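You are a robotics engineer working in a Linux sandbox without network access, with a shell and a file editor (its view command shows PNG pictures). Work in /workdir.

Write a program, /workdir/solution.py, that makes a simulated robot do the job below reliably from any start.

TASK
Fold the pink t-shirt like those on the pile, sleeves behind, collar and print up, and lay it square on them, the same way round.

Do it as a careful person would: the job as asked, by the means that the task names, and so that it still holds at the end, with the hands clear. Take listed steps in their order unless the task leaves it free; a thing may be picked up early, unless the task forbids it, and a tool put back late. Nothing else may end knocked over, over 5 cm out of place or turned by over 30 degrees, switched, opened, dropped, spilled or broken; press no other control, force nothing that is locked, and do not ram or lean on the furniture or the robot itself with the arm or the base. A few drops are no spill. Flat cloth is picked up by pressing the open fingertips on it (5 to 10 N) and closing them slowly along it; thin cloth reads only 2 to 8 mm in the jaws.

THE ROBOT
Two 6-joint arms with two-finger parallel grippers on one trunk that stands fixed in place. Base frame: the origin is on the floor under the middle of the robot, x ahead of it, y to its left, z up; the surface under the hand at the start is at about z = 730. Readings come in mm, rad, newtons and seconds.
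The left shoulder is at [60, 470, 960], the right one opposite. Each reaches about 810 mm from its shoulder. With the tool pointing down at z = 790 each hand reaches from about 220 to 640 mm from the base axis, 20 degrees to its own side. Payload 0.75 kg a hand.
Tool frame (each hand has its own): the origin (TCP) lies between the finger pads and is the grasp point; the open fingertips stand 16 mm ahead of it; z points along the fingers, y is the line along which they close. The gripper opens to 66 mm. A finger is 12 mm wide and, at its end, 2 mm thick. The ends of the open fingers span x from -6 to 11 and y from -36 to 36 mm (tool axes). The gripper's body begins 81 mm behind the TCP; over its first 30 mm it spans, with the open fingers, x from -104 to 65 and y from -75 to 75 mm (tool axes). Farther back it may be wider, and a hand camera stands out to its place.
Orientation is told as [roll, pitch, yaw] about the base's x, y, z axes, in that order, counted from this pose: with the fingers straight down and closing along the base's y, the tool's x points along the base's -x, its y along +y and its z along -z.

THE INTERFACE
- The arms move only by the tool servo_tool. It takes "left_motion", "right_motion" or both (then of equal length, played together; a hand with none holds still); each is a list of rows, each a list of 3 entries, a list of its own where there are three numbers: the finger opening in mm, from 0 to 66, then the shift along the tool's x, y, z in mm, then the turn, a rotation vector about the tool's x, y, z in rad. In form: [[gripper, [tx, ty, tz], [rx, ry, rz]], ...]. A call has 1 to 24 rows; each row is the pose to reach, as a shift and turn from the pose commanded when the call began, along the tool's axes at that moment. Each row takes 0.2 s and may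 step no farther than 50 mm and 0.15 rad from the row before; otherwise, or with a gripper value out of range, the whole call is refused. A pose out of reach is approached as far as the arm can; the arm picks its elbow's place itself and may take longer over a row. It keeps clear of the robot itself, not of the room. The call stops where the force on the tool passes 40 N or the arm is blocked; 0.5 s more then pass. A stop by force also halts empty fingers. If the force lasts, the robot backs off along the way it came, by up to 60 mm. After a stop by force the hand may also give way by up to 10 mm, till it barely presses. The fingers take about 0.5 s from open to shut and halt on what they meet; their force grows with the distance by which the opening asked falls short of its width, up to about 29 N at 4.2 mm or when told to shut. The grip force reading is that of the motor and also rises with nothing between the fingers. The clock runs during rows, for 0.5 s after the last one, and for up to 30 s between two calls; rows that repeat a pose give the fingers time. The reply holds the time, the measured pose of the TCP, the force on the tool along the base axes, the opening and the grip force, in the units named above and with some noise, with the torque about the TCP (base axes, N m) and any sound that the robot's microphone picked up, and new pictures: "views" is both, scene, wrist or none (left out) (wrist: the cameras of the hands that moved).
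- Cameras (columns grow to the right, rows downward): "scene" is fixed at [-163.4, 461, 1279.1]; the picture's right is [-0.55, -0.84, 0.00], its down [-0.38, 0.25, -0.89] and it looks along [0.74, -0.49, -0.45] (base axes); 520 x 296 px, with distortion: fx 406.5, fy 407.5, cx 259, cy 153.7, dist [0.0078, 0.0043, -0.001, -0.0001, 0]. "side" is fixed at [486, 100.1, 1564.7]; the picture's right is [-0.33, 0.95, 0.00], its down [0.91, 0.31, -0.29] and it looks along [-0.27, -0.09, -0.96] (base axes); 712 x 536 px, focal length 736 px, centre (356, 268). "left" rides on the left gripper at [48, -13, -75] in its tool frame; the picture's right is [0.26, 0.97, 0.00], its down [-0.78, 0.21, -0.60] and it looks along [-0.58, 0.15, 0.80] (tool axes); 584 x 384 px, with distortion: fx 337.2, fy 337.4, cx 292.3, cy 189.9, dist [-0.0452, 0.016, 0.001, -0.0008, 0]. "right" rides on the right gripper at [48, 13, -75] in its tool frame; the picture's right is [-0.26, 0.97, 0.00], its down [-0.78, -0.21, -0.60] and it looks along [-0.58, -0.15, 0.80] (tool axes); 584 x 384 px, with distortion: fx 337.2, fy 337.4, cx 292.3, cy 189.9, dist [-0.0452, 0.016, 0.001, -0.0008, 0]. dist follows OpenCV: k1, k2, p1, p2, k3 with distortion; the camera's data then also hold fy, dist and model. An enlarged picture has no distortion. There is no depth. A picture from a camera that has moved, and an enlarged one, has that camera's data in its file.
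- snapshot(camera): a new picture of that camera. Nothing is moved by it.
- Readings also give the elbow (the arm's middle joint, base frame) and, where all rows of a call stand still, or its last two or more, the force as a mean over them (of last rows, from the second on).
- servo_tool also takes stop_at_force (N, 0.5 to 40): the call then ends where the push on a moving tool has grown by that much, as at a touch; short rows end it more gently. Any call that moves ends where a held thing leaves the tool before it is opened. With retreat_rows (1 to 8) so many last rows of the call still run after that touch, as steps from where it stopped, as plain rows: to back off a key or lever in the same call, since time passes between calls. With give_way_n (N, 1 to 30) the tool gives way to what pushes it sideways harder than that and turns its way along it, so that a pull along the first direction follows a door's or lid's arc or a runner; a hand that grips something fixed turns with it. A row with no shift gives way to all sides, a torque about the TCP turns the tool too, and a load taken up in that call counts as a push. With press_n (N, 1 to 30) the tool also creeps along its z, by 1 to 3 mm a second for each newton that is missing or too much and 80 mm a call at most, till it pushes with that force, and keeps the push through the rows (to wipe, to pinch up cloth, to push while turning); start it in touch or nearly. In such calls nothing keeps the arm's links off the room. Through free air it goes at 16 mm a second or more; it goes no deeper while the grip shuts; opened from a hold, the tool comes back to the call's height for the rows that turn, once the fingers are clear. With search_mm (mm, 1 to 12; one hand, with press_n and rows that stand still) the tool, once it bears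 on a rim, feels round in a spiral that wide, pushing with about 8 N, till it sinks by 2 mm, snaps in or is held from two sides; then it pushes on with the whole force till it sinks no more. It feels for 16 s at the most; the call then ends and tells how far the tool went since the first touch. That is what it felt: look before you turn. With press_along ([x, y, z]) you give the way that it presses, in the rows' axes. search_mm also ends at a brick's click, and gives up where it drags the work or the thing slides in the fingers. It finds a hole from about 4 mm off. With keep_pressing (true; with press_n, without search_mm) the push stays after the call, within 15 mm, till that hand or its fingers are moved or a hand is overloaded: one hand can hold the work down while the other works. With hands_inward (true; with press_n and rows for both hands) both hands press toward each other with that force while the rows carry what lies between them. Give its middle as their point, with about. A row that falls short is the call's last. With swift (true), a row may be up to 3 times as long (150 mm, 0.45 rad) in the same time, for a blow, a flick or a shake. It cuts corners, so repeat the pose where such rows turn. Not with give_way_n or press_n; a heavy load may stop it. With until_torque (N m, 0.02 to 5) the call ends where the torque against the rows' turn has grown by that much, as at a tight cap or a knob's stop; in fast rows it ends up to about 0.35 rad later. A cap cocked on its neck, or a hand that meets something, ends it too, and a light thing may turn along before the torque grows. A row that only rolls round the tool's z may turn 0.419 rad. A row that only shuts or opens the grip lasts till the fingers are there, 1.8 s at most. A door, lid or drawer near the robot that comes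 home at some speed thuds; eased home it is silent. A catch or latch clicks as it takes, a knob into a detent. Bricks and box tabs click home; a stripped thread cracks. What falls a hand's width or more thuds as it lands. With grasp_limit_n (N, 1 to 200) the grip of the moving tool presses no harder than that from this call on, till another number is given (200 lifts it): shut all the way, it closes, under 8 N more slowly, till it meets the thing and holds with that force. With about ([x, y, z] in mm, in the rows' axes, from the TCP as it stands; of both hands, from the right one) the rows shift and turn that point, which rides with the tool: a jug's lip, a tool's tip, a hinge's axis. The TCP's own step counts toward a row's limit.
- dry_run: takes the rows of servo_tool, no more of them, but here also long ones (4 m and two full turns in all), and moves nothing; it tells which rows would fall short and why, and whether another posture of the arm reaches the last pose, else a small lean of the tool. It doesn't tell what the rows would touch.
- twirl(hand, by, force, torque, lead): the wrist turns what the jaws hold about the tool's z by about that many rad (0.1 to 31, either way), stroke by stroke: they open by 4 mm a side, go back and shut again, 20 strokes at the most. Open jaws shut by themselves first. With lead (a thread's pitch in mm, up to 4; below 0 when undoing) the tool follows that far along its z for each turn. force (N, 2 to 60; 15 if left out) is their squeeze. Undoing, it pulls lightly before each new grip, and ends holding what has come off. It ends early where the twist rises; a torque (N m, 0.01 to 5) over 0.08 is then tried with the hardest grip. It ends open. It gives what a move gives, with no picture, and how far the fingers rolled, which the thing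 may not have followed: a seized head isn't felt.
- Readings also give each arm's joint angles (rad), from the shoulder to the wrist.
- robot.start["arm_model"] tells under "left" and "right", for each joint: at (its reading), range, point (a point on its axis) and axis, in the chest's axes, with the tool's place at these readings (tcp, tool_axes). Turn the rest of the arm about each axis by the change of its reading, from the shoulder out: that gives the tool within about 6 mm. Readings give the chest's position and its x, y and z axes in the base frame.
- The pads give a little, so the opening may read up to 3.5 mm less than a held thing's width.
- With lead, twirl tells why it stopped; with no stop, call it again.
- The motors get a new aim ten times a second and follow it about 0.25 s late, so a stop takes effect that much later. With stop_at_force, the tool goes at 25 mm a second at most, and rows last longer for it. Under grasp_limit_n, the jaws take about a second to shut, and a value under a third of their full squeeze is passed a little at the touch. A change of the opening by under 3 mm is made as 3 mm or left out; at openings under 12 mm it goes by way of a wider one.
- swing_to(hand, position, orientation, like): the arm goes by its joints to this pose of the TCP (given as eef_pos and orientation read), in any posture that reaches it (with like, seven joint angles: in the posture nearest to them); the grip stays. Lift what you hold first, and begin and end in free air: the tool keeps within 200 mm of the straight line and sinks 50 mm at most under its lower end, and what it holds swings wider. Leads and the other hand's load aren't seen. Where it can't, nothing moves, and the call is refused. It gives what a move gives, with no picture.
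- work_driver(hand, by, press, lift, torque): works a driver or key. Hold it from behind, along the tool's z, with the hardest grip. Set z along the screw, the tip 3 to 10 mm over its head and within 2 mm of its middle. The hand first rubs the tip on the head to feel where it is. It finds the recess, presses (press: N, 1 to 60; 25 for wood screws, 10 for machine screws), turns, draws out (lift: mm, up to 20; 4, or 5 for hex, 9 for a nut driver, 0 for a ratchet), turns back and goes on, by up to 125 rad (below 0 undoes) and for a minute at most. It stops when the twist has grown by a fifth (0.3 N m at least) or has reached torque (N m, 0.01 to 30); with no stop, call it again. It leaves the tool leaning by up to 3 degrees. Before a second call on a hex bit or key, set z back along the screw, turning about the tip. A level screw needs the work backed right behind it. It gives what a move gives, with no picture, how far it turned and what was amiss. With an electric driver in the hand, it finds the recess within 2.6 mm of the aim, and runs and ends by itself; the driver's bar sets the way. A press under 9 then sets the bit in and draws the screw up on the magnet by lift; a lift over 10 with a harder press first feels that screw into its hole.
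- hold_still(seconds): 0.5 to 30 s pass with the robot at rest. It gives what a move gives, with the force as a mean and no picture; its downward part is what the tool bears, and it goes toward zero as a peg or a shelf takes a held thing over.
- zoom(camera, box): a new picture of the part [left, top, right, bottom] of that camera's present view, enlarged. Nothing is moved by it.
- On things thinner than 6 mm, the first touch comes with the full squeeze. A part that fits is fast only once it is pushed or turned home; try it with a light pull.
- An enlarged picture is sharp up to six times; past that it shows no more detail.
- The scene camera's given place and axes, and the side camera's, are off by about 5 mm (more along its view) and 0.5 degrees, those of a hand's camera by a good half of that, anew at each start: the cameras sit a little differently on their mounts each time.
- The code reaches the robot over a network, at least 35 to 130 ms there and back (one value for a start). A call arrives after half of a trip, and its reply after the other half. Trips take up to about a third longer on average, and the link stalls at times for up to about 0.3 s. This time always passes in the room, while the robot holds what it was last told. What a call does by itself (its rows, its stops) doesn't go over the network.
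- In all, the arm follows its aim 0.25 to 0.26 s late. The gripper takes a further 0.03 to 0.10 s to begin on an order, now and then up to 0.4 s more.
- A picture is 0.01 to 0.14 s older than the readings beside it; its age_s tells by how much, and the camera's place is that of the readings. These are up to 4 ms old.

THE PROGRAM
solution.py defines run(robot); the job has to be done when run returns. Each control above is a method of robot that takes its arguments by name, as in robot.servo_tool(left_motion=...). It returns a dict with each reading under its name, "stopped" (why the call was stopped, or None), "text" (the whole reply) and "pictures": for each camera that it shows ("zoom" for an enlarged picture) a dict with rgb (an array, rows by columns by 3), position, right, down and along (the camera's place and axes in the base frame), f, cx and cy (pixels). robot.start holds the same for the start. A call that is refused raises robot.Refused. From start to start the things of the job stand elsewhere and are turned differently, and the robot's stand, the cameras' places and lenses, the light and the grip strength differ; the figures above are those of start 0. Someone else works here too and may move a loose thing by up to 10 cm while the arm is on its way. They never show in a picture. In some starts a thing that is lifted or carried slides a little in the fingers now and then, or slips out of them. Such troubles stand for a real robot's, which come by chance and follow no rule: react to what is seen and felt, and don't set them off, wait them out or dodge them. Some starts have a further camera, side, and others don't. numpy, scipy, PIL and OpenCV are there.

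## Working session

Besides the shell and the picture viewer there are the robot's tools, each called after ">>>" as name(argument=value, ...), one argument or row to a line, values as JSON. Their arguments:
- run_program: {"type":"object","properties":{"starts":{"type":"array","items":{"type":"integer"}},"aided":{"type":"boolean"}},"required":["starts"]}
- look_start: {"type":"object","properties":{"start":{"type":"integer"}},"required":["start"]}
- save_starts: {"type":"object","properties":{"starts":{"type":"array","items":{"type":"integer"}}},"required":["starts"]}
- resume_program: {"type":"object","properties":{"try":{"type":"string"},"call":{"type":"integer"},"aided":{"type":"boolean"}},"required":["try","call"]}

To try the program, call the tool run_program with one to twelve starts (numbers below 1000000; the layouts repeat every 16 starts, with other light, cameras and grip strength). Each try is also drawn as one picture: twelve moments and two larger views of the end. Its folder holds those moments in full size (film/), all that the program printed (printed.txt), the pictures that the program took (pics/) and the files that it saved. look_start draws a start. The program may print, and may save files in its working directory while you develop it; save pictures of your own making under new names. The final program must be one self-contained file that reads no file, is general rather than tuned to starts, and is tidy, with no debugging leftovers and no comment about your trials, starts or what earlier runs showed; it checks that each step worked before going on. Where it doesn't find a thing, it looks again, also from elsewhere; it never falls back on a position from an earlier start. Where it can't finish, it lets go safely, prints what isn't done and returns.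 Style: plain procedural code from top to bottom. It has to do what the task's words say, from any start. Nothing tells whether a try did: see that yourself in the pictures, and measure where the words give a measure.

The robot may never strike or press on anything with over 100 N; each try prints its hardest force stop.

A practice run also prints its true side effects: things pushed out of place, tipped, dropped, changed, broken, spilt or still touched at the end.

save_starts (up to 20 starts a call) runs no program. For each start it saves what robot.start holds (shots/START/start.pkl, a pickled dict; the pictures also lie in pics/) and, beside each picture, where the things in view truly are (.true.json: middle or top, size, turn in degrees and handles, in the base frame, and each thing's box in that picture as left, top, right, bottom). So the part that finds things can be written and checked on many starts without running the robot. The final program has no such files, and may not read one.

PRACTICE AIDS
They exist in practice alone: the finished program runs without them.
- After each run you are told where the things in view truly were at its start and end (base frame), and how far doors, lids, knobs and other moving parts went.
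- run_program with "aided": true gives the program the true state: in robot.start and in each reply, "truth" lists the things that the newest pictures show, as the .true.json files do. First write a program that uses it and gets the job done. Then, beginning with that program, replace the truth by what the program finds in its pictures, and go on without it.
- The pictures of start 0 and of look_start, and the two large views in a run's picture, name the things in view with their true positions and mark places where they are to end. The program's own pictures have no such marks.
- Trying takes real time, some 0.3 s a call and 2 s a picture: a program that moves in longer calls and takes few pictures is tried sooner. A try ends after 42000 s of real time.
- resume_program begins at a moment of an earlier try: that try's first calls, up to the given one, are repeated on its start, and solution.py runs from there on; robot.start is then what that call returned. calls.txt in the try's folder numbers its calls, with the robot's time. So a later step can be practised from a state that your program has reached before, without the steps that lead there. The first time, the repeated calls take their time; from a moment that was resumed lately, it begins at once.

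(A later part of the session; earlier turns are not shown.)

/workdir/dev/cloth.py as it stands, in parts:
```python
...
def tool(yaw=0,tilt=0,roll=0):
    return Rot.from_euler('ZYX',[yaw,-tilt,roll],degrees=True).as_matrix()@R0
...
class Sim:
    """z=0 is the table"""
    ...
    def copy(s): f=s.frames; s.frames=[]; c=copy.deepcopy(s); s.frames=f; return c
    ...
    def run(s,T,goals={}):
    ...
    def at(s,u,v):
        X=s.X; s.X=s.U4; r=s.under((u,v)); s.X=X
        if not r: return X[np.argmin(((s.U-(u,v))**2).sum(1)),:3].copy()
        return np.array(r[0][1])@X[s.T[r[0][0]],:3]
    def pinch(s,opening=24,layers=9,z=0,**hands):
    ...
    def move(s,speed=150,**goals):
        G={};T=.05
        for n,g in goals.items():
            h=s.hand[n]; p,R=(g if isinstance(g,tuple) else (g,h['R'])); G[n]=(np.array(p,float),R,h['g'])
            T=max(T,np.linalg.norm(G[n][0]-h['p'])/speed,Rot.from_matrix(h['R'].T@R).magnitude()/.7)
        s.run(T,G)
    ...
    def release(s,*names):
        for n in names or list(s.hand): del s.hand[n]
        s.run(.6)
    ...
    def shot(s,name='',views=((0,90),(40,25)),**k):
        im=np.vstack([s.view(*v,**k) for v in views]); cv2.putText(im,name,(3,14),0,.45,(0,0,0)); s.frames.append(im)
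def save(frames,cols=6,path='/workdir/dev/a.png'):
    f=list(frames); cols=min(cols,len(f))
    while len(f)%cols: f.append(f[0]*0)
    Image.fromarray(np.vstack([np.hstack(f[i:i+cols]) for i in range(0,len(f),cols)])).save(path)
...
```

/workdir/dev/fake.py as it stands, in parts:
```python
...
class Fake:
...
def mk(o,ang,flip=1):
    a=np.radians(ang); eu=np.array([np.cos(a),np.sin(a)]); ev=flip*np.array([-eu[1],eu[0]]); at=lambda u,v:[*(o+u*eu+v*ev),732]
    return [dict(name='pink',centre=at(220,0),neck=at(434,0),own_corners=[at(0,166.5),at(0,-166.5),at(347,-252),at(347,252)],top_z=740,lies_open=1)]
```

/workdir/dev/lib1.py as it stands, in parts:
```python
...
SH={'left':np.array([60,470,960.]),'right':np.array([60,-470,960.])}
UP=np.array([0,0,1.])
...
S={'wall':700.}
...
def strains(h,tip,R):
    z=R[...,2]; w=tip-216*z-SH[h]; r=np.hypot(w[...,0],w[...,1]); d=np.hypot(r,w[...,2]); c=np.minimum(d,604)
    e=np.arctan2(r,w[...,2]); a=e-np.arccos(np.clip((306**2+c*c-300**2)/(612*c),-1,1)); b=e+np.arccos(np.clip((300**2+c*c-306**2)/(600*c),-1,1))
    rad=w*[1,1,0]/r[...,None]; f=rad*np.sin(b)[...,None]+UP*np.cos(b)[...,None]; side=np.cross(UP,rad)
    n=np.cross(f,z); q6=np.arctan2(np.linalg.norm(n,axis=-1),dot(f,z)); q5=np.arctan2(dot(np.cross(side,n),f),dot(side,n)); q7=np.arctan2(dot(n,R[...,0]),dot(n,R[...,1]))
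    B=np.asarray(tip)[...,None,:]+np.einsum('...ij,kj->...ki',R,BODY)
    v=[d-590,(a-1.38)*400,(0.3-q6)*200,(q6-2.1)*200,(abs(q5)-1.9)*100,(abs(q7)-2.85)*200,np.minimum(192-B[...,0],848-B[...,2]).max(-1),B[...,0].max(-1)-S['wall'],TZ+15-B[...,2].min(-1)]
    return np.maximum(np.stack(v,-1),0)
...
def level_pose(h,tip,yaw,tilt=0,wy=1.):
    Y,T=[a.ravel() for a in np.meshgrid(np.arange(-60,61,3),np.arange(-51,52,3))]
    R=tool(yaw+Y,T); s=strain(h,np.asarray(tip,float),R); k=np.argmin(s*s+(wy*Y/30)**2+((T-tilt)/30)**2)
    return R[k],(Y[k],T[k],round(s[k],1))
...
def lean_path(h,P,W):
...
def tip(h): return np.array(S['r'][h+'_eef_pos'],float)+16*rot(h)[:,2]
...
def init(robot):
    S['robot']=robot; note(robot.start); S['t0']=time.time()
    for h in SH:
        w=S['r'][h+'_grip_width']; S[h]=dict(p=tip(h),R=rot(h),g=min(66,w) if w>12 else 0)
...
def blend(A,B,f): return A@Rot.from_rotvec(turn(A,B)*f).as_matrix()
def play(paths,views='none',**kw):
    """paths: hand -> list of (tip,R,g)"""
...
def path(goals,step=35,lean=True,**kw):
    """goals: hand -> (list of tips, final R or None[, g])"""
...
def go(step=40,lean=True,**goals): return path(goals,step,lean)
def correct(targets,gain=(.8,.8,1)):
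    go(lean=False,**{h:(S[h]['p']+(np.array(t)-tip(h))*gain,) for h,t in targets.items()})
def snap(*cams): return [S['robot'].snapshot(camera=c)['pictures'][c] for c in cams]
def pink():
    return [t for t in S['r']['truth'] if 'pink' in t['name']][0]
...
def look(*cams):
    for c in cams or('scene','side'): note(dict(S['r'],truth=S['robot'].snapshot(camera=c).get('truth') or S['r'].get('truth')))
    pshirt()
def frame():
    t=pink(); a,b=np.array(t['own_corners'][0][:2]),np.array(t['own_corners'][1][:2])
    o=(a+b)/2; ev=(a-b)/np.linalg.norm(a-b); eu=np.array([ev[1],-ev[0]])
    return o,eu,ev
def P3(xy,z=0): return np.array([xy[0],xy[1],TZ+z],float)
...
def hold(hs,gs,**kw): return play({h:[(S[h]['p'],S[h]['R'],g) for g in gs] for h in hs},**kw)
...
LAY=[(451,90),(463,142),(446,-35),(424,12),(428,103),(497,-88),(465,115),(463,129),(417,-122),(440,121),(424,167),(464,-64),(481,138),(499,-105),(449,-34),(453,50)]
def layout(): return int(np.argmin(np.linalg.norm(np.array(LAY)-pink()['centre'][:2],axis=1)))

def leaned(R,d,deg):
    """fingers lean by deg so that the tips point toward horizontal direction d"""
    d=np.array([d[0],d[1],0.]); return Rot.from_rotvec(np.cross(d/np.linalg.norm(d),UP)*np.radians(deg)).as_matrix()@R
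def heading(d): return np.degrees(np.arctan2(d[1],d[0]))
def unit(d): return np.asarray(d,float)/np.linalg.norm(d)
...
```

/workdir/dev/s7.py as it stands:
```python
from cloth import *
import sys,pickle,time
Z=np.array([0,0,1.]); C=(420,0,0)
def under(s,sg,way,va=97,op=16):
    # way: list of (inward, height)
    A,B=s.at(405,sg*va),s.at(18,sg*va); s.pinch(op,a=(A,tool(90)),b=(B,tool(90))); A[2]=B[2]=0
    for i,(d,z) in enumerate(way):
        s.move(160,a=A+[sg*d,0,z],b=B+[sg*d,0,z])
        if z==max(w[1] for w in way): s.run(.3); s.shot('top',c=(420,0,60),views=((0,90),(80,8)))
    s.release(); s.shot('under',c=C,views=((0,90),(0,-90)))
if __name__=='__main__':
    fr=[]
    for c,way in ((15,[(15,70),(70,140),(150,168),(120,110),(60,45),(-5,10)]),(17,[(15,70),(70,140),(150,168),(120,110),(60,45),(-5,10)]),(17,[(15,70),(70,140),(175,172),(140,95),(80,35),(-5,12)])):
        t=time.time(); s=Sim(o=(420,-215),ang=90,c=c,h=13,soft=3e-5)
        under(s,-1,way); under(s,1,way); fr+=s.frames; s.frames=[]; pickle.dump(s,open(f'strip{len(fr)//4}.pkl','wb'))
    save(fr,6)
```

View /workdir/dev/a.png

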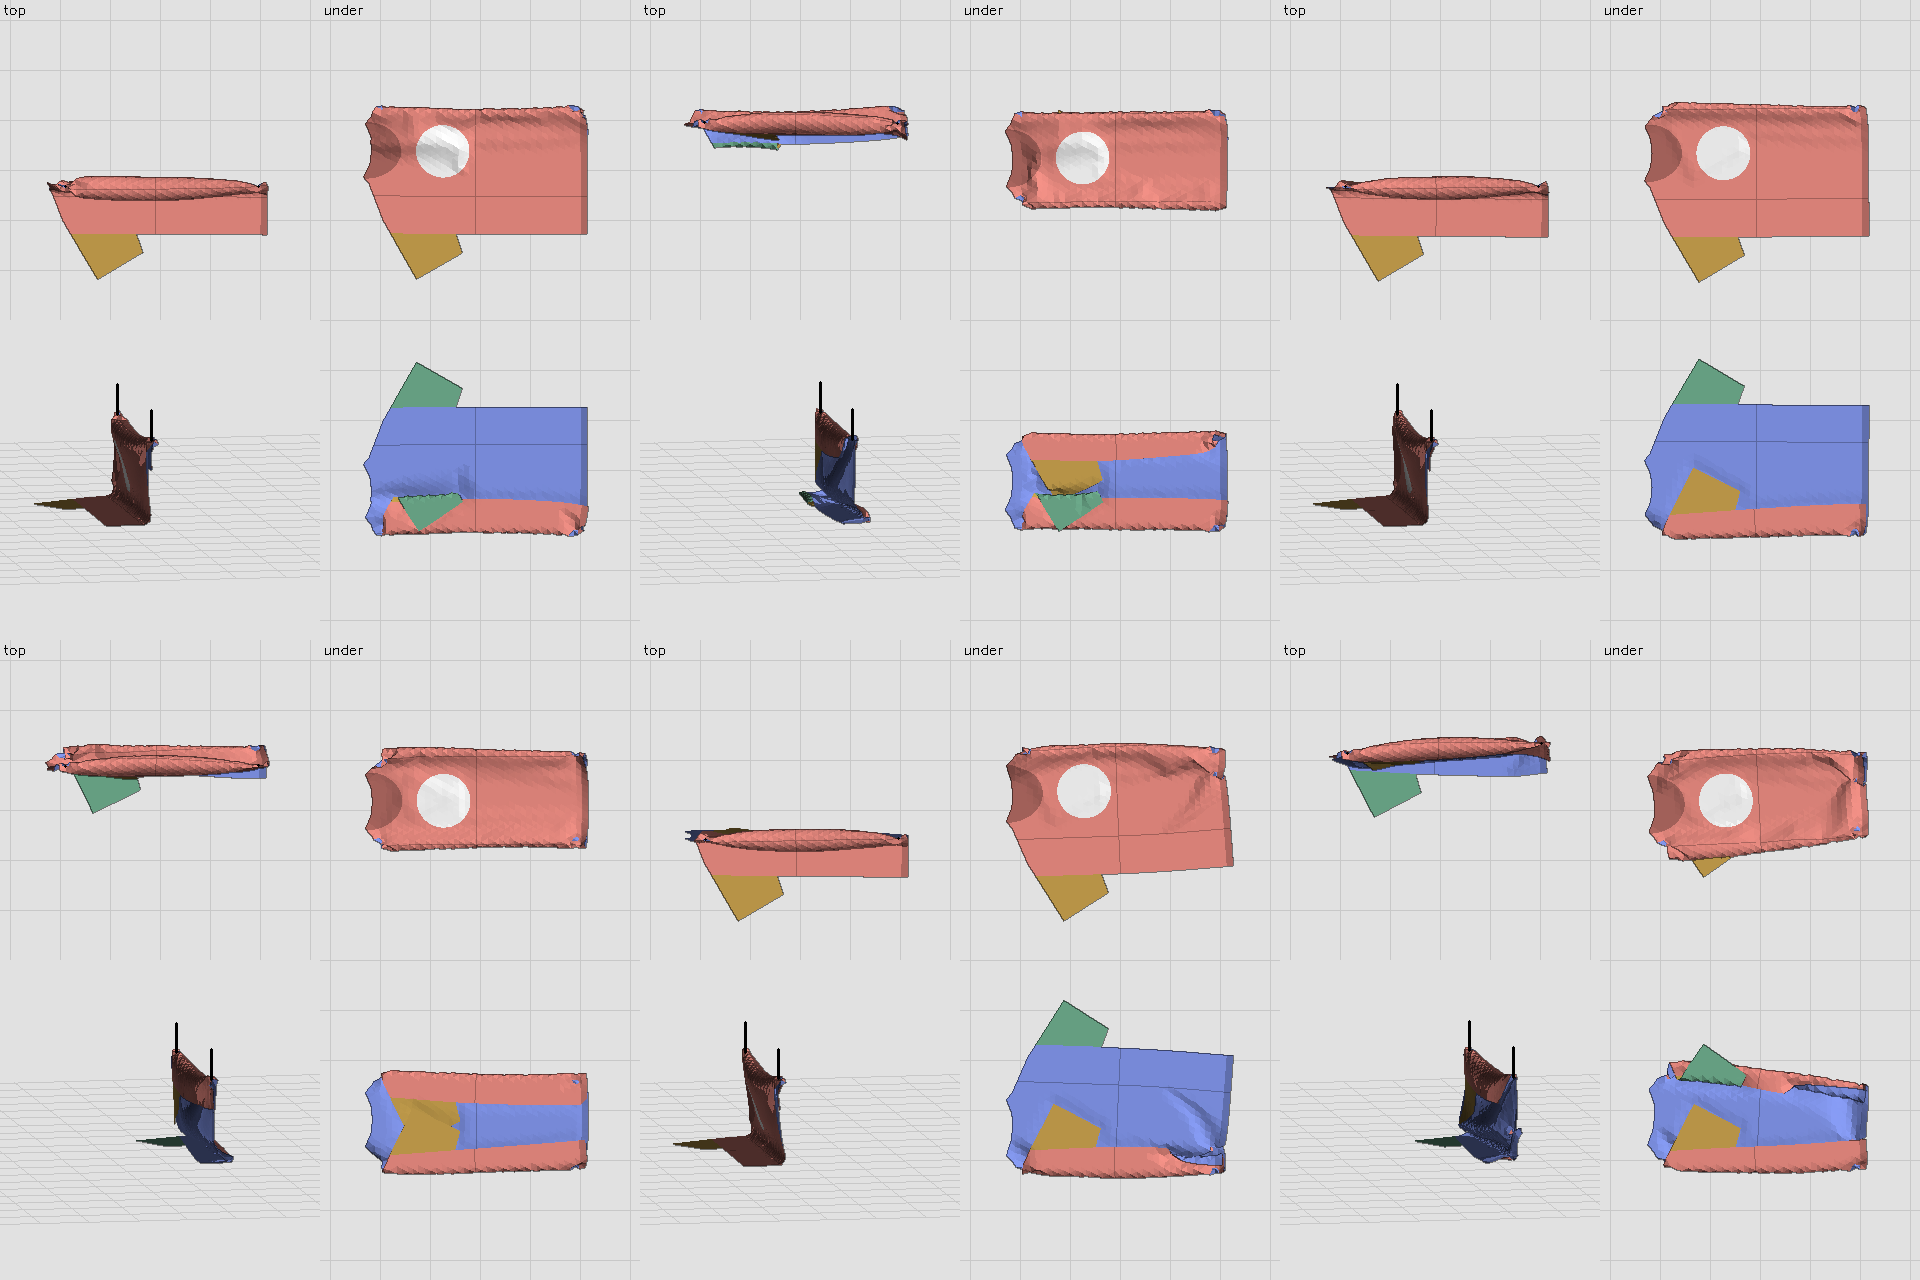

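```bash
cd /workdir/dev; cat > s8.py <<'E'
from cloth import *
import sys,pickle,time
Z=np.array([0,0,1.])
def half(s,v=55):
    A,B=s.at(222,v),s.at(222,-v); s.pinch(16,a=(A,tool(0)),b=(B,tool(0))); A[2]=B[2]=0
    for d,z in((0,120),(40,200),(130,235),(60,130),(-20,60),(-110,22)):
        s.move(150,a=A+[0,d,z],b=B+[0,d,z])
        if z==235: s.run(.3); s.shot('hang2',views=((90,5),(0,5)),span=400)
    s.release(); s.shot('half',views=((0,90),(0,-90)),span=400)
def carry(s,A,op=16):
    s.pinch(op,a=(A,tool(0))); A=A*[1,1,0]
    for d,z in((0,120),(60,220),(100,300)): s.move(150,a=A+[0,d,z])
    s.run(.4); s.shot('hang1',views=((90,5),(0,5)),span=400)
    s.pile=(A[0],A[1]+10,90)
    for d,z in((130,275),(100,215),(20,125),(-60,75),(-100,62)): s.move(150,a=A+[0,d,z])
    s.release(); s.shot('laid',views=((0,90),(50,20)),span=400)
if __name__=='__main__':
    fr=[]
    for k in (1,2):
        s=pickle.load(open(f'strip{k}.pkl','rb')); t=s.copy(); carry(t,t.at(222,0)); fr+=t.frames
        half(s); pickle.dump(s,open(f'packet{k}.pkl','wb')); carry(s,s.at(226,0)+[0,6,0]); fr+=s.frames
    save(fr,6)
E
python3 s8.py
```

```text
(no output)
```

View /workdir/dev/a.png

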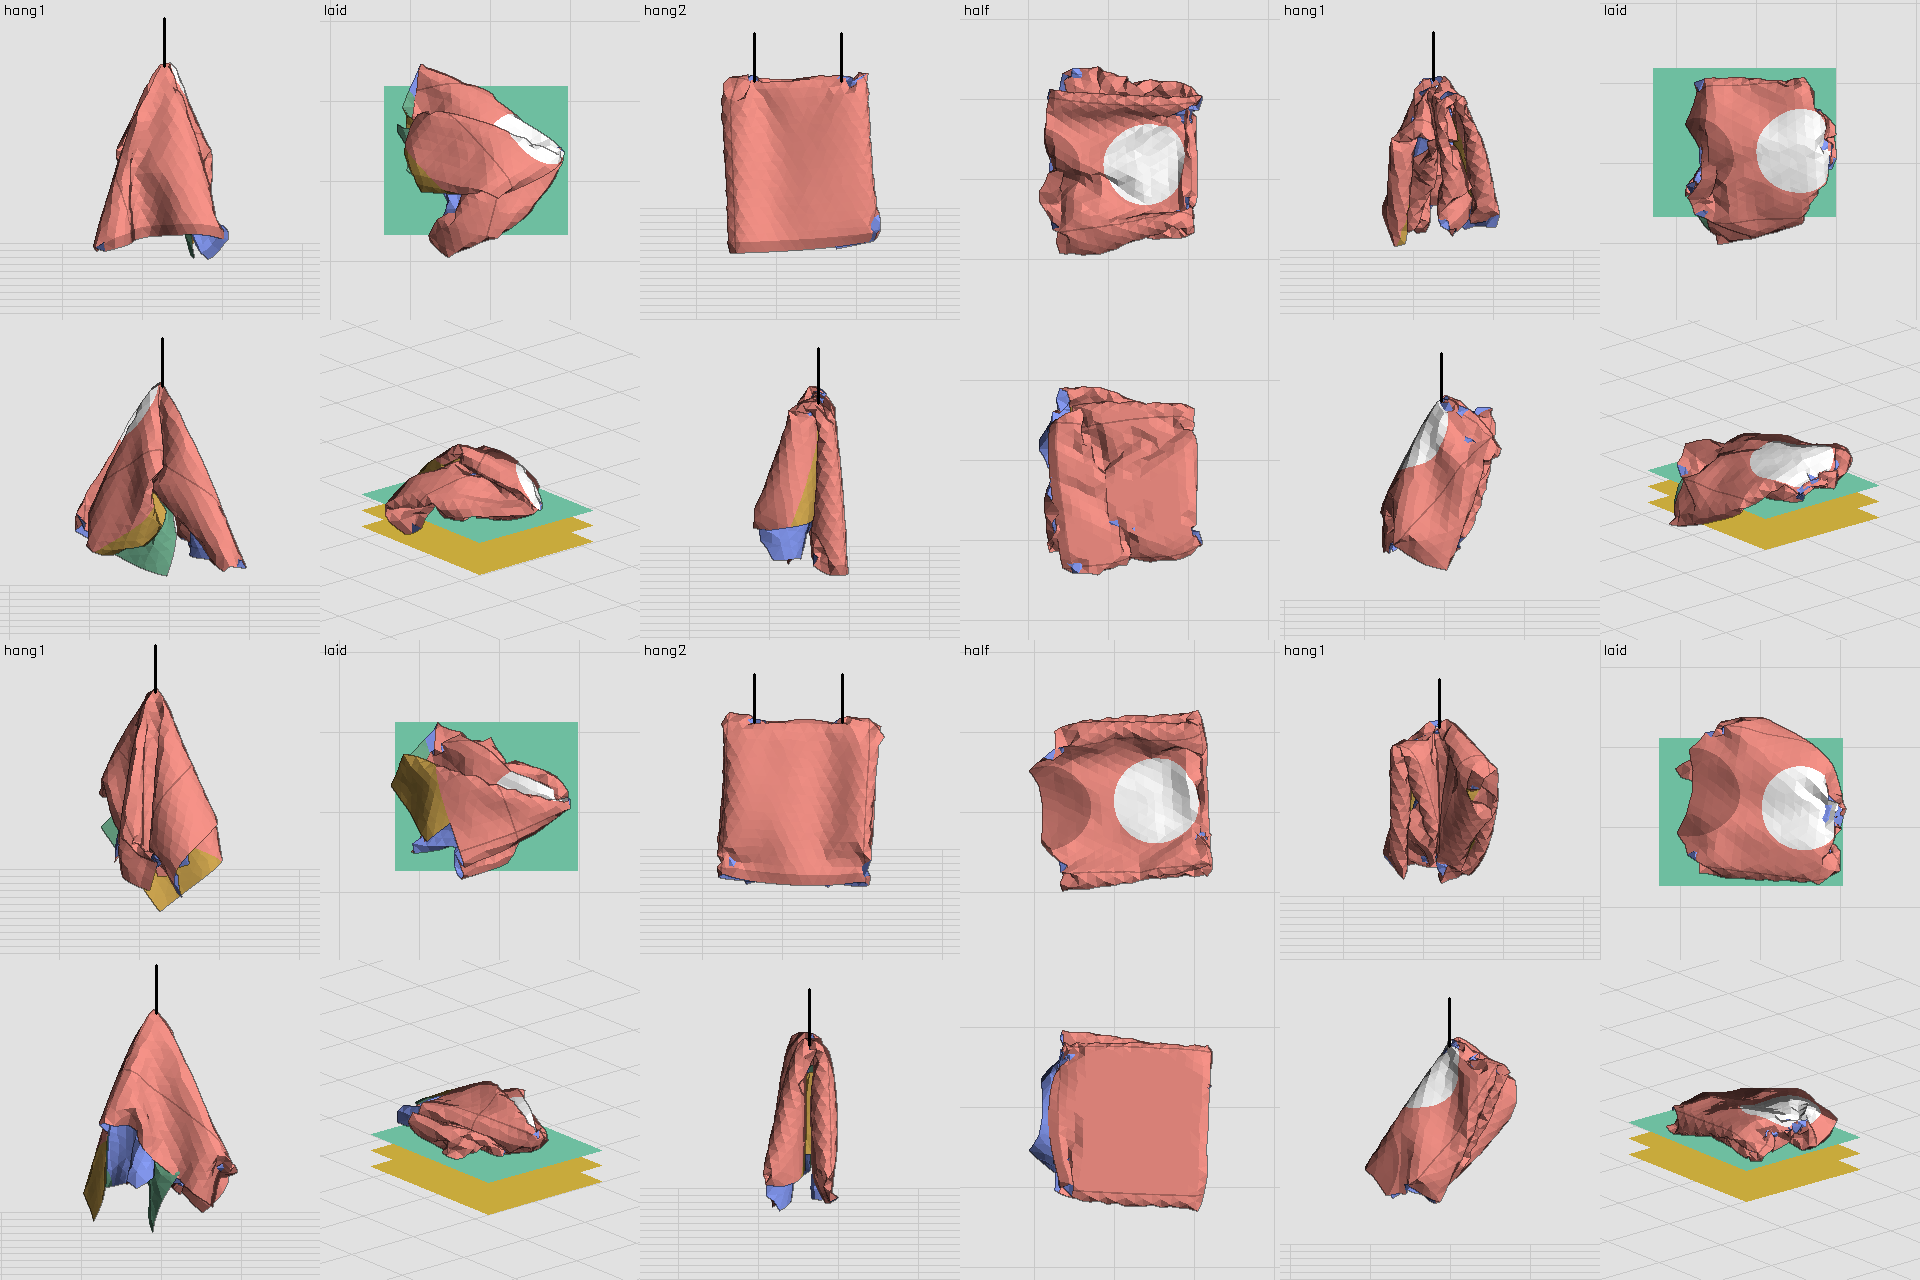

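```bash
cd /workdir/dev; cat > s9.py <<'E'
from cloth import *
import sys,pickle,time
Z=np.array([0,0,1.])
V=dict(views=((0,90),(50,20)),span=420)
def box(s):
    X=s.X[:,:3]; return X.min(0),X.max(0)
def flipcarry(s,A,d,L,op=16,tilt=0):
    # d: direction from the held edge into the packet; laid down going +d
    d=np.r_[d,0.]; R=tool(np.degrees(np.arctan2(d[1],d[0]))-90)
    s.pinch(op,a=(A,R)); A=A*[1,1,0]
    for x,z in((10,100),(.3*L,.9*L),(.45*L,L+80)): s.move(150,a=A+d*x+Z*z)
    s.run(.4); s.shot('hang1',views=((90,5),(0,5)),span=420)
    P=A+d*(.45*L+L/2-20); s.pile=(P[0],P[1],90)
    for x,z in((0,L+50),(30,L-10),(.5*L,.5*L+30),(.8*L,80),(L-20,62)): s.move(150,a=A+d*(.45*L+x)+Z*z)
    s.shot('low',**V); s.release(); s.shot('laid',**V)
def drag(s,A,d,D,pile,z=75):
    d=np.r_[d,0.]/np.linalg.norm(d); R=tool(np.degrees(np.arctan2(d[1],d[0]))-90)
    s.pinch(16,a=(A,R)); A=A*[1,1,0]; s.pile=pile
    s.move(120,a=A+Z*z); s.move(120,a=A+Z*z+d*D*.35); s.shot('drag',**V); s.move(120,a=A+Z*z+d*D*.7); s.shot('drag',**V); s.move(120,a=A+Z*z+d*(D-10)); s.move(120,a=A+Z*60+d*D); s.release(); s.shot('laid',**V)
if __name__=='__main__':
    fr=[]
    s0=pickle.load(open('packet2.pkl','rb')); s0.frames=[]; lo,hi=box(s0); c=(lo+hi)/2; print(lo,hi)
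    s=s0.copy(); flipcarry(s,np.array([c[0],lo[1]+14,0]),(0,1),215); fr+=s.frames
    s=s0.copy(); flipcarry(s,np.array([lo[0]+22,c[1]-10,0]),(1,0),175); fr+=s.frames
    s=s0.copy(); drag(s,np.array([c[0],lo[1]+14,0]),(0,-1),270,(c[0],c[1]-270,90),90); fr+=s.frames
    s=s0.copy(); A=np.array([lo[0]+24,lo[1]+20,0]); d=(A-c)[:2]; d/=np.linalg.norm(d); drag(s,A,d,330,(*(c[:2]+330*d),90)); fr+=s.frames
    save(fr,6)
E
python3 s9.py
```

```text
[ 302.82553585 -121.49706391    1.5       ] [529.05475971 108.16076602  49.02708778]
```

View /workdir/dev/a.png

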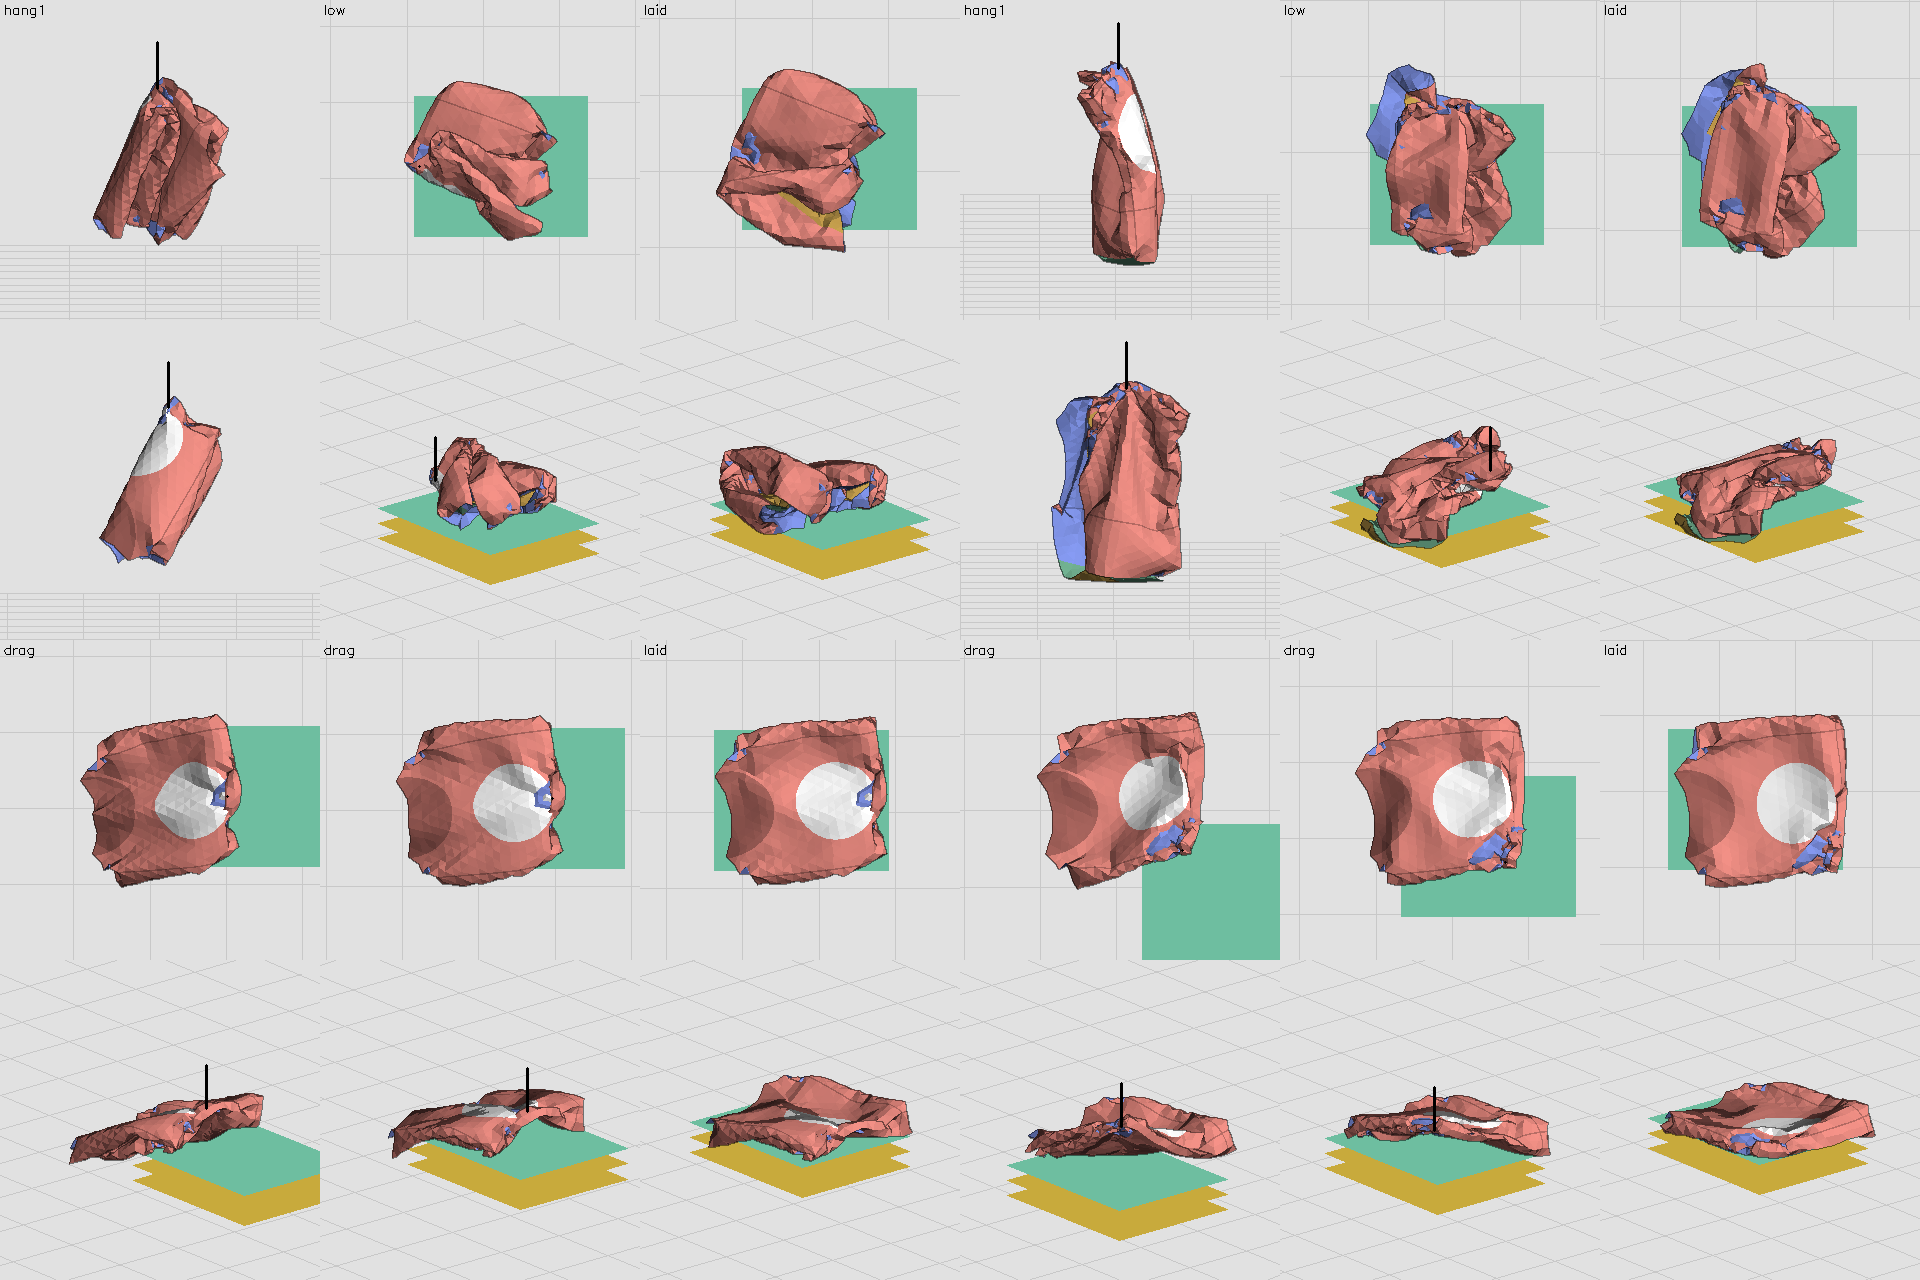

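```bash
cd /workdir/dev; cat > s10.py <<'E'
from cloth import *
import sys,pickle,time
from s7 import under
Z=np.array([0,0,1.])
V=dict(views=((0,90),(50,20)),span=480)
def E(a): a=np.radians(a); return np.array([np.cos(a),np.sin(a),0])
def strip(c,seed=0,**k):
    s=Sim(o=(420,-215),ang=90,c=c,h=13,soft=3e-5,seed=seed,**k); way=[(15,70),(70,140),(150,168),(120,110),(60,45),(-5,10)]
    under(s,-1,way,va=95); under(s,1,way,va=95); s.frames=[]; return s
def half(s,psi,v=72):
    A,B=s.at(214,v),s.at(214,-v); s.pinch(16,a=(A,tool(0)),b=(B,tool(0))); m=(A+B)/2*[1,1,0]
    def put(c,a,z): s.move(150,a=(c+v*E(a+90)+Z*z,tool(a-90)),b=(c-v*E(a+90)+Z*z,tool(a-90)))
    put(m,90,120); put(m,90,245); c=np.array([440,0,0.]); put(c+125*E(psi),psi,245)
    for d,z in((110,205),(50,125),(-30,55),(-105,22)): put(c+d*E(psi),psi,z)
    s.release('a'); s.shot('half',**V)
def tow(s,pile,psi,z=75,L=180,v=72,bulge=0):
    s.pile=pile; be=np.degrees(np.arctan2(v,105)); yaw=pile[2]
    Hf=np.r_[pile[:2],0]-100*E(yaw)-v*E(yaw+90); Wf=Hf+L*E(yaw+be); H0=s.hand['b']['p']*[1,1,0]; W0=H0+L*E(psi+be)
    th=np.degrees(np.arctan2(*(W0-Wf)[1::-1])); s.move(120,b=H0+Z*z)
    def put(W,a,z=z): s.move(120,b=(W-L*E(a)+Z*z,tool(a-be-90)))
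    put(W0,th); put(Wf+130*E(th),th); s.shot('tow',**V); put(Wf,th); s.shot('tow',**V)
    for a in np.linspace(th,yaw+be,6)[1:]: put(Wf,a)
    put(Wf,a,60); s.release(); s.shot('laid',**V)
if __name__=='__main__':
    fr=[]
    for c in (15,18):
        s0=strip(c); half(s0,55); fr+=s0.frames; s0.frames=[]; pickle.dump(s0,open(f'held{c}.pkl','wb'))
        for pile in ((440,-446,-20),(422,-545,30)):
            s=s0.copy(); tow(s,pile,55); fr+=s.frames
    save(fr,7)
E
python3 s10.py
```

```text
(no output)
```

View /workdir/dev/a.png

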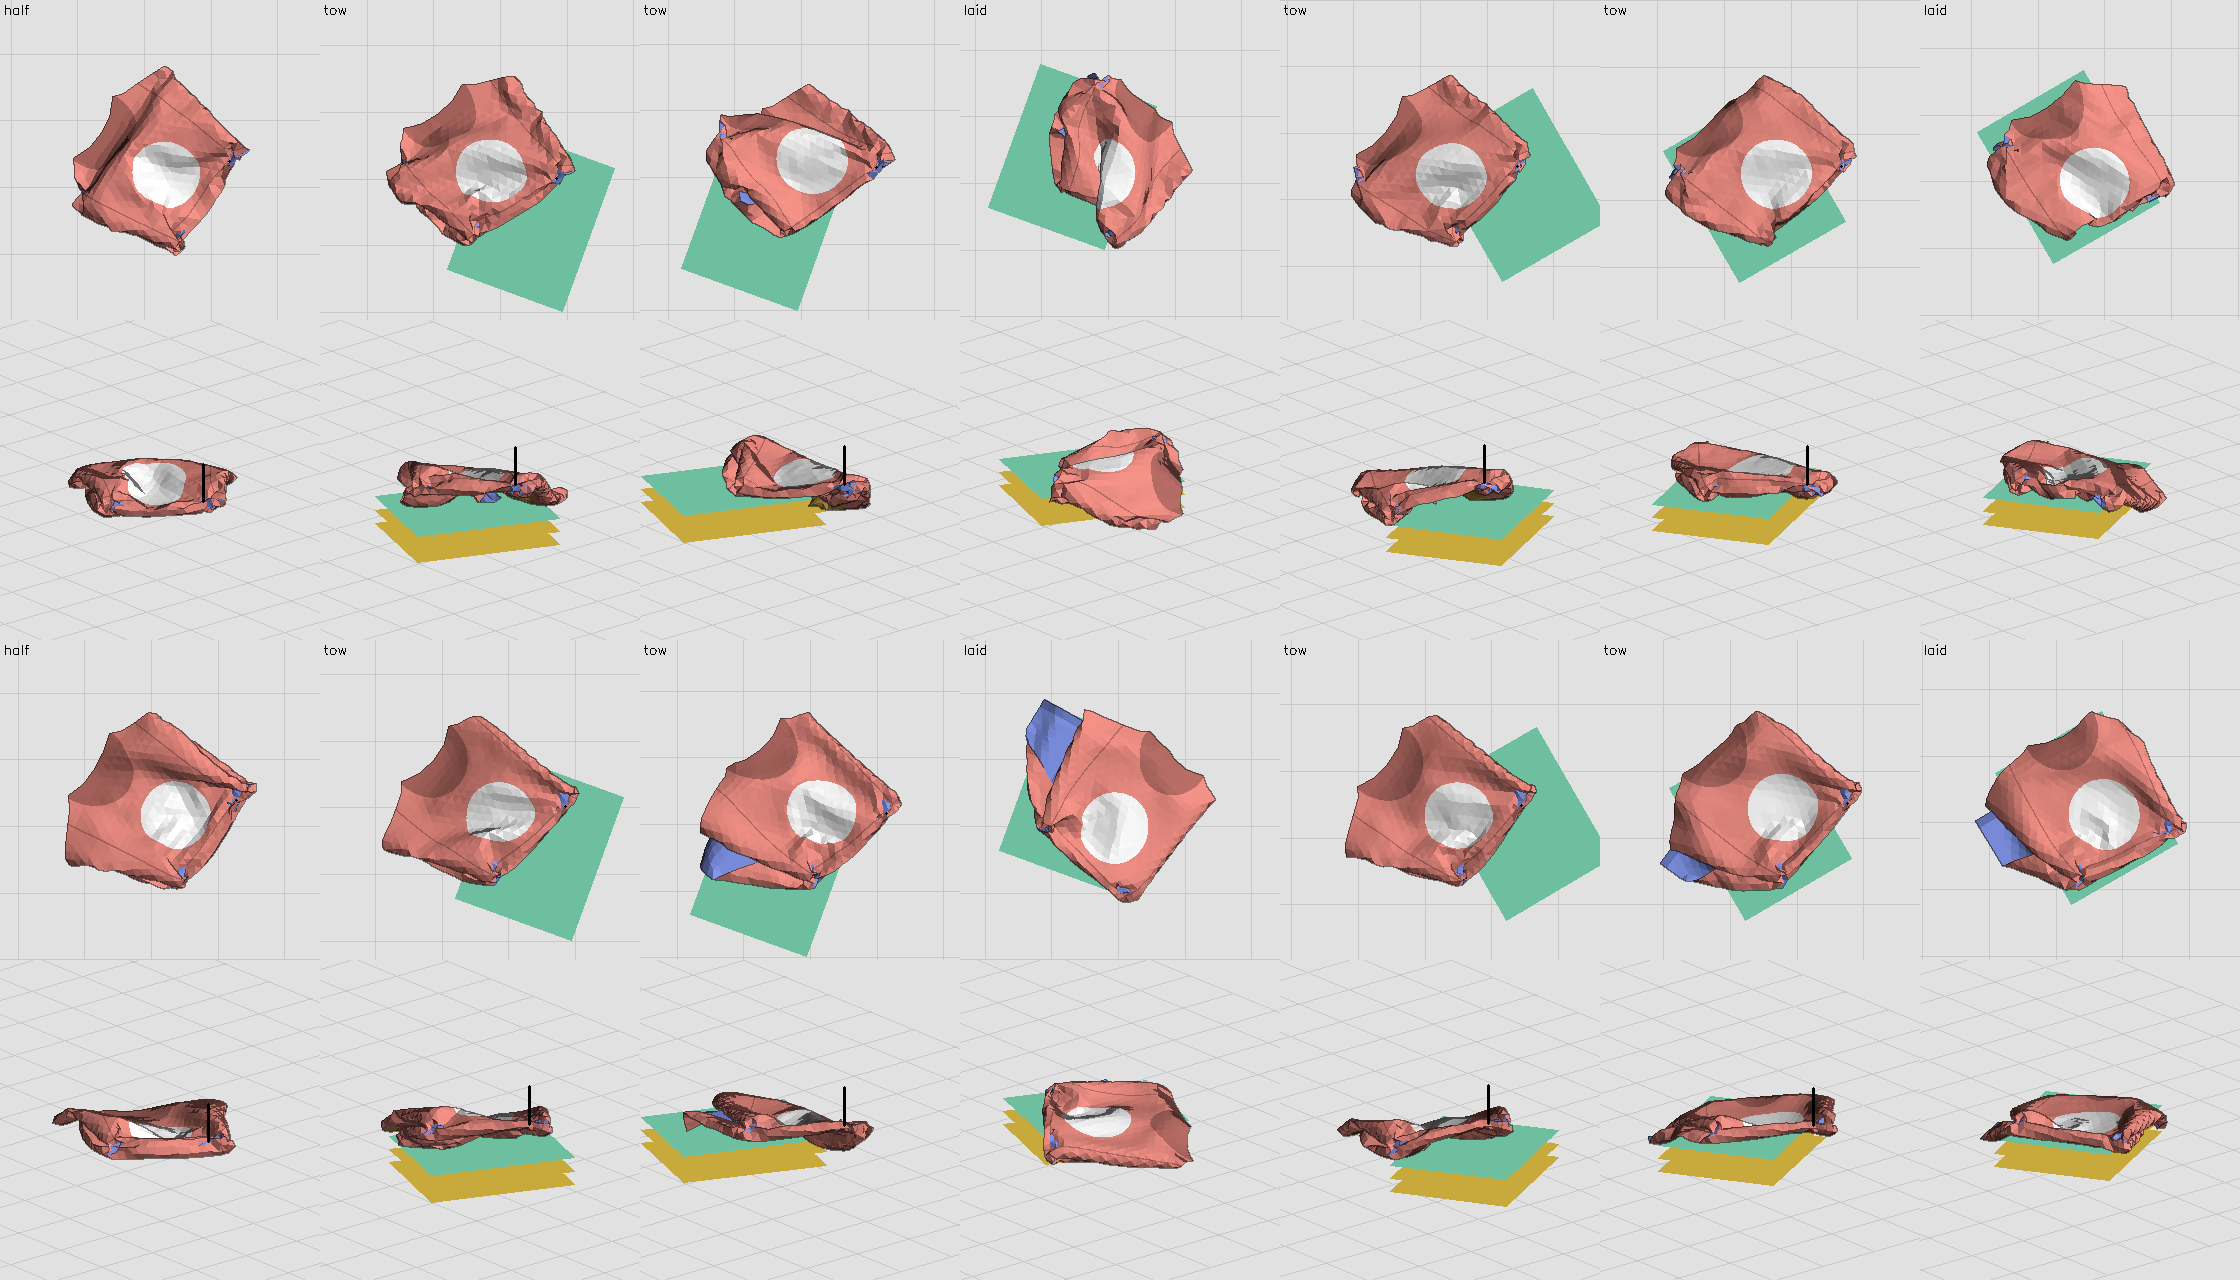

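```bash
cd /workdir/dev; python3 - <<'E'
s=open('lib1.py').read()
s+='''
PILE=[(438,-336,-99),(475,-314,-61),(422,-545,-60),(439,-446,-109),(378,-385,-91),(502,-547,-69),(398,-393,-101),(440,-347,-86),(430,-580,-84),(495,-423,-115),(399,-294,-107),(453,-517,-89),(540,-391,-115),(474,-528,-60),(383,-454,-99),(434,-475,-78)]
def E(a): a=np.radians(a); return np.array([np.cos(a),np.sin(a)])
def brief(tag):
    r=S['r']; print(tag,f"t{r['time_s']:.0f}",*[f"{h[0]}{np.round(tip(h)).astype(int).tolist()} w{r[h+'_grip_width']}/{r[h+'_gripper_force']:.0f}" for h in SH])
def pshirt():
    for t in S['r'].get('truth') or []:
        if 'pink' in t['name']: print('  T',str(np.array(t['own_corners']+[t['neck']]).astype(int).tolist()).replace(' ',''),int(t['top_z']),t['lies_open'])
def approach(gr,opening,z=0):
    go(**{h:(P3(p,z+70),R,opening) for h,(p,R) in gr.items()})
    go(step=25,lean=False,**{h:(P3(p,z+25),R,opening) for h,(p,R) in gr.items()})
    correct({h:P3(p,z+12) for h,(p,R) in gr.items()})
def pinch3(gr,op=44,press=6,shift=None,z=0):
    approach(gr,op,z)
    hold(gr,[op]*4,press_n=press)
    sh={h:(np.r_[shift[h],0]*op/2 if shift else .6*S[h]['R'][:,0]) for h in gr}
    gs=list(np.arange(op-5,7,-5.))+[5,0,0]
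    play({h:[(S[h]['p']+sh[h]*min(1,(i+1)/(len(gs)-2))+S[h]['R'][:,0]*.1*i,S[h]['R'],g) for i,g in enumerate(gs)] for h in gr},press_n=press,grasp_limit_n=25); brief('shut')
def smooth(pts,step):
    P=np.array(pts,float)
    for _ in range(2): P=np.vstack([P[:1],np.stack([.75*P[:-1]+.25*P[1:],.25*P[:-1]+.75*P[1:]],1).reshape(-1,P.shape[1]),P[-1:]])
    s=np.r_[0,np.cumsum(np.linalg.norm(np.diff(P,axis=0),axis=1))]; n=int(np.ceil(s[-1]/step)); d=np.r_[.5,np.ones(n-1),.5]; f=np.cumsum(d)/d.sum()
    return np.stack([np.interp(f*s[-1],s,P[:,k]) for k in range(P.shape[1])],1),f
def rotate90(xc,yc=0):
    o,eu,ev=frame(); yaw=heading(eu); at=lambda u,v:o+u*eu+v*ev
    c0=at(225,0); k=c0[1]/150; A,B=at(270,130-15*k*(k>0)),at(100,-45-45*k*(k>0))
    approach({'left':(A,level_pose('left',P3(A,-20),yaw-45)[0]),'right':(B,level_pose('right',P3(B,-20),yaw-20)[0])},24)
    hold(SH,[24]*3,press_n=5)
    c1=np.array([xc,yc]); n=14; rows={'left':[],'right':[]}
    for k in range(1,n+1):
        Q=Rot.from_euler('z',(92-yaw)*k/n,degrees=True).as_matrix()
        for h,p in(('left',A),('right',B)):
            rows[h].append((S[h]['p']+np.r_[c0+(c1-c0)*k/n+Q[:2,:2]@(p-c0)-p,0],Q@S[h]['R'],24))
    for h in rows:
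        s=strains(h,np.array([r[0] for r in rows[h]]),np.array([r[1] for r in rows[h]])).max(0)
        if s.max()>4: print('slide strain',h,np.round(s))
    play(rows,press_n=5)
    go(**{h:(S[h]['p']+UP*80,) for h in SH}); look('side')
'''
open('lib1.py','w').write(s)
E
cat > e7.py <<'E'
def underfold(sg,edge,V,va=103,op=44):
    t=pink(); a,b=[np.array(t['own_corners'][k][:2]) for k in((0,3) if sg>0 else(1,2))]
    yaw=heading(b-a)-sg*heading((347,85.5)); eu,ev=E(yaw),E(yaw+90)
    o=(a+b)/2-173.5*eu-sg*209*ev; at=lambda u,v:o+u*eu+v*ev; inw=-sg*ev
    U={'left':398,'right':20}; A={h:at(u,sg*va) for h,u in U.items()}
    pinch3({h:(A[h],level_pose(h,P3(A[h],-20),yaw,0,wy=2)[0]) for h in U},op,shift={h:inw for h in U})
    A={h:A[h]+inw*op/2 for h in U}
    B=A if edge is None else {h:np.array([edge,u-225.]) for h,u in U.items()}
    D,H,lean,shape=V; down={0:[(D-15,H-45),(D*.45,48),(12,16)],1:[(D-35,H-28),(D*.3,62),(8,22)]}[shape]
    for part,way in enumerate(([(0,-10),(0,30),(D*.3,H*.75),(D*.8,H+3),(D,H)],[(D,H)]+down+[(-6,10)])):
        Q,f=smooth(way,28); rows={}
        for h in U:
            sp=eu*(3 if h=='left' else -3)
            P=np.array([P3(A[h]+(B[h]-A[h])*(x**2 if part else 0)+inw*d+sp,z+4) for (d,z),x in zip(Q,f)])
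            R1=leaned(tool(yaw if edge is None else 90),inw,lean) if part else tool(yaw)
            rows[h]=list(zip(P,lean_path(h,P,np.array([blend(S[h]['R'],R1,x) for x in f])),[0]*len(P)))
        play(rows)
        if not part: snap('scene','right')
    brief('down'); ends={h:tip(h)[:2] for h in U}
    hold(SH,[22]*2); go(step=25,**{h:(S[h]['p']-S[h]['R'][:,2]*40+UP*30,) for h in SH}); look('side')
    return ends
def halffold(near,far,pile,v=72,uf=214,op=50):
    m={h:(near[h]+far[h])/2 for h in SH}; eu=unit(m['left']-m['right']); yaw=heading(eu); ev=E(yaw+90)
    c=(m['left']+m['right'])/2+eu*(uf-209)
    go(left=([300,120,850],tool(0,25)),right=([450,-150,850],tool(0,10))); snap('left','right','scene')
    pinch3({'left':(c+v*ev,tool(yaw-90,25)),'right':(c-v*ev,tool(yaw-90,14))},op,z=12)
    psi=pile[2]+90; c1=np.array([425,max(-50,pile[1]+290)])
    def seq(W,lean):
        rows={}
        for h,sg in(('left',1),('right',-1)):
            P=np.array([P3(w[:2]+sg*(v+2)*E(w[3]+90),w[2]) for w in W])
            R1=leaned(tool(W[-1][3]-90,25 if sg>0 else 0),E(psi),lean)
            rows[h]=list(zip(P,lean_path(h,P,np.array([blend(S[h]['R'],R1,x) for x in np.linspace(0,1,len(P)+1)[1:]])),[0]*len(P)))
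        play(rows)
    seq(smooth([(*c,-10,yaw),(*c,240,yaw)],30)[0],0); snap('scene','side')
    seq(np.linspace((*c,240,yaw),(*(c1+120*E(psi)),240,psi),16)[1:],0); snap('scene')
    seq(smooth([(*(c1+d*E(psi)),z,psi) for d,z in((120,240),(110,200),(45,115),(-35,48),(-95,22))],28)[0],25); brief('laid')
    hold(['left'],[24]*2); go(step=25,left=(S['left']['p']-S['left']['R'][:,2]*60+UP*20,)); go(left=([300,400,950],tool(-20))); look()
def tow(pile,v=72,z=80):
    psi=pile[2]+90; H=np.array(pile[:2])-92*E(psi)-v*E(psi+90); p=S['right']['p']
    go(step=25,right=([P3(p[:2]+unit(H-p[:2])*30,z),P3(H+unit(p[:2]-H)*150,z)],)); snap('scene','side','right')
    go(step=25,right=([P3(H+unit(p[:2]-H)*30,z),P3(H,64)],)); correct({'right':P3(H,60)}); brief('towed')
    hold(['right'],[24]*2); go(step=25,right=(S['right']['p']-S['right']['R'][:,2]*50+UP*30,))
    go(right=([pile[0]-130,pile[1],1020],tool(0,-15),66)); snap('right'); look()
def run(robot):
    init(robot); S['wall']=pink()['neck'][0]+50; L=layout()
    V={2:(125,150,0,0),3:(125,150,25,0),4:(105,150,25,0),14:(105,150,0,0),0:(125,150,25,1),15:(125,150,0,1),7:(140,160,25,0),11:(140,145,25,1),6:(115,165,25,0),8:(115,140,25,0),9:(115,150,35,0),13:(115,150,15,1)}[L]; print('V',V)
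    xc=min(pink()['centre'][0]-22,450); rotate90(xc,10)
    near=underfold(1,320,V); far=underfold(-1,None,V); halffold(near,far,PILE[L]); tow(PILE[L])
E
cat lib1.py e7.py > ../solution.py
python3 - <<'E'
import sys; sys.path.insert(0,'/workdir')
from fake import *; import solution as s
for i in (2,3,4,14,0,15,7,11,6,8,9,13):
    print('==',i,end=' '); xc=min(s.LAY[i][0]-22,450); f=Fake(i,[mk(np.array([xc,-215]),90),mk(np.array([400,-225]),90)]); s.brief=s.show=lambda t:None; s.pshirt=lambda:None; s.run(f); print(round(f.t))
E
```

```text
== 2 V (125, 150, 0, 0)
73
== 3 V (125, 150, 25, 0)
75
== 4 V (105, 150, 25, 0)
72
== 14 V (105, 150, 0, 0)
73
== 0 V (125, 150, 25, 1)
73
== 15 V (125, 150, 0, 1)
73
== 7 V (140, 160, 25, 0)
73
== 11 V (140, 145, 25, 1)
74
== 6 V (115, 165, 25, 0)
74
== 8 V (115, 140, 25, 0)
slide strain left [0. 0. 0. 0. 0. 0. 7. 0. 0.]
73
== 9 V (115, 150, 35, 0)
   strain left [ 0.  0.  0.  0.  0. 30.  1.  0.  0.] at [356. 180. 764.]
   strain right [ 0.  0.  0.  0.  0. 25.  0.  0.  0.] at [ 417. -128.  830.]
   strain right [ 0.  0.  0.  0.  0. 12.  0.  0.  0.] at [ 359. -436.  877.]
76
== 13 V (115, 150, 15, 1)
73
```

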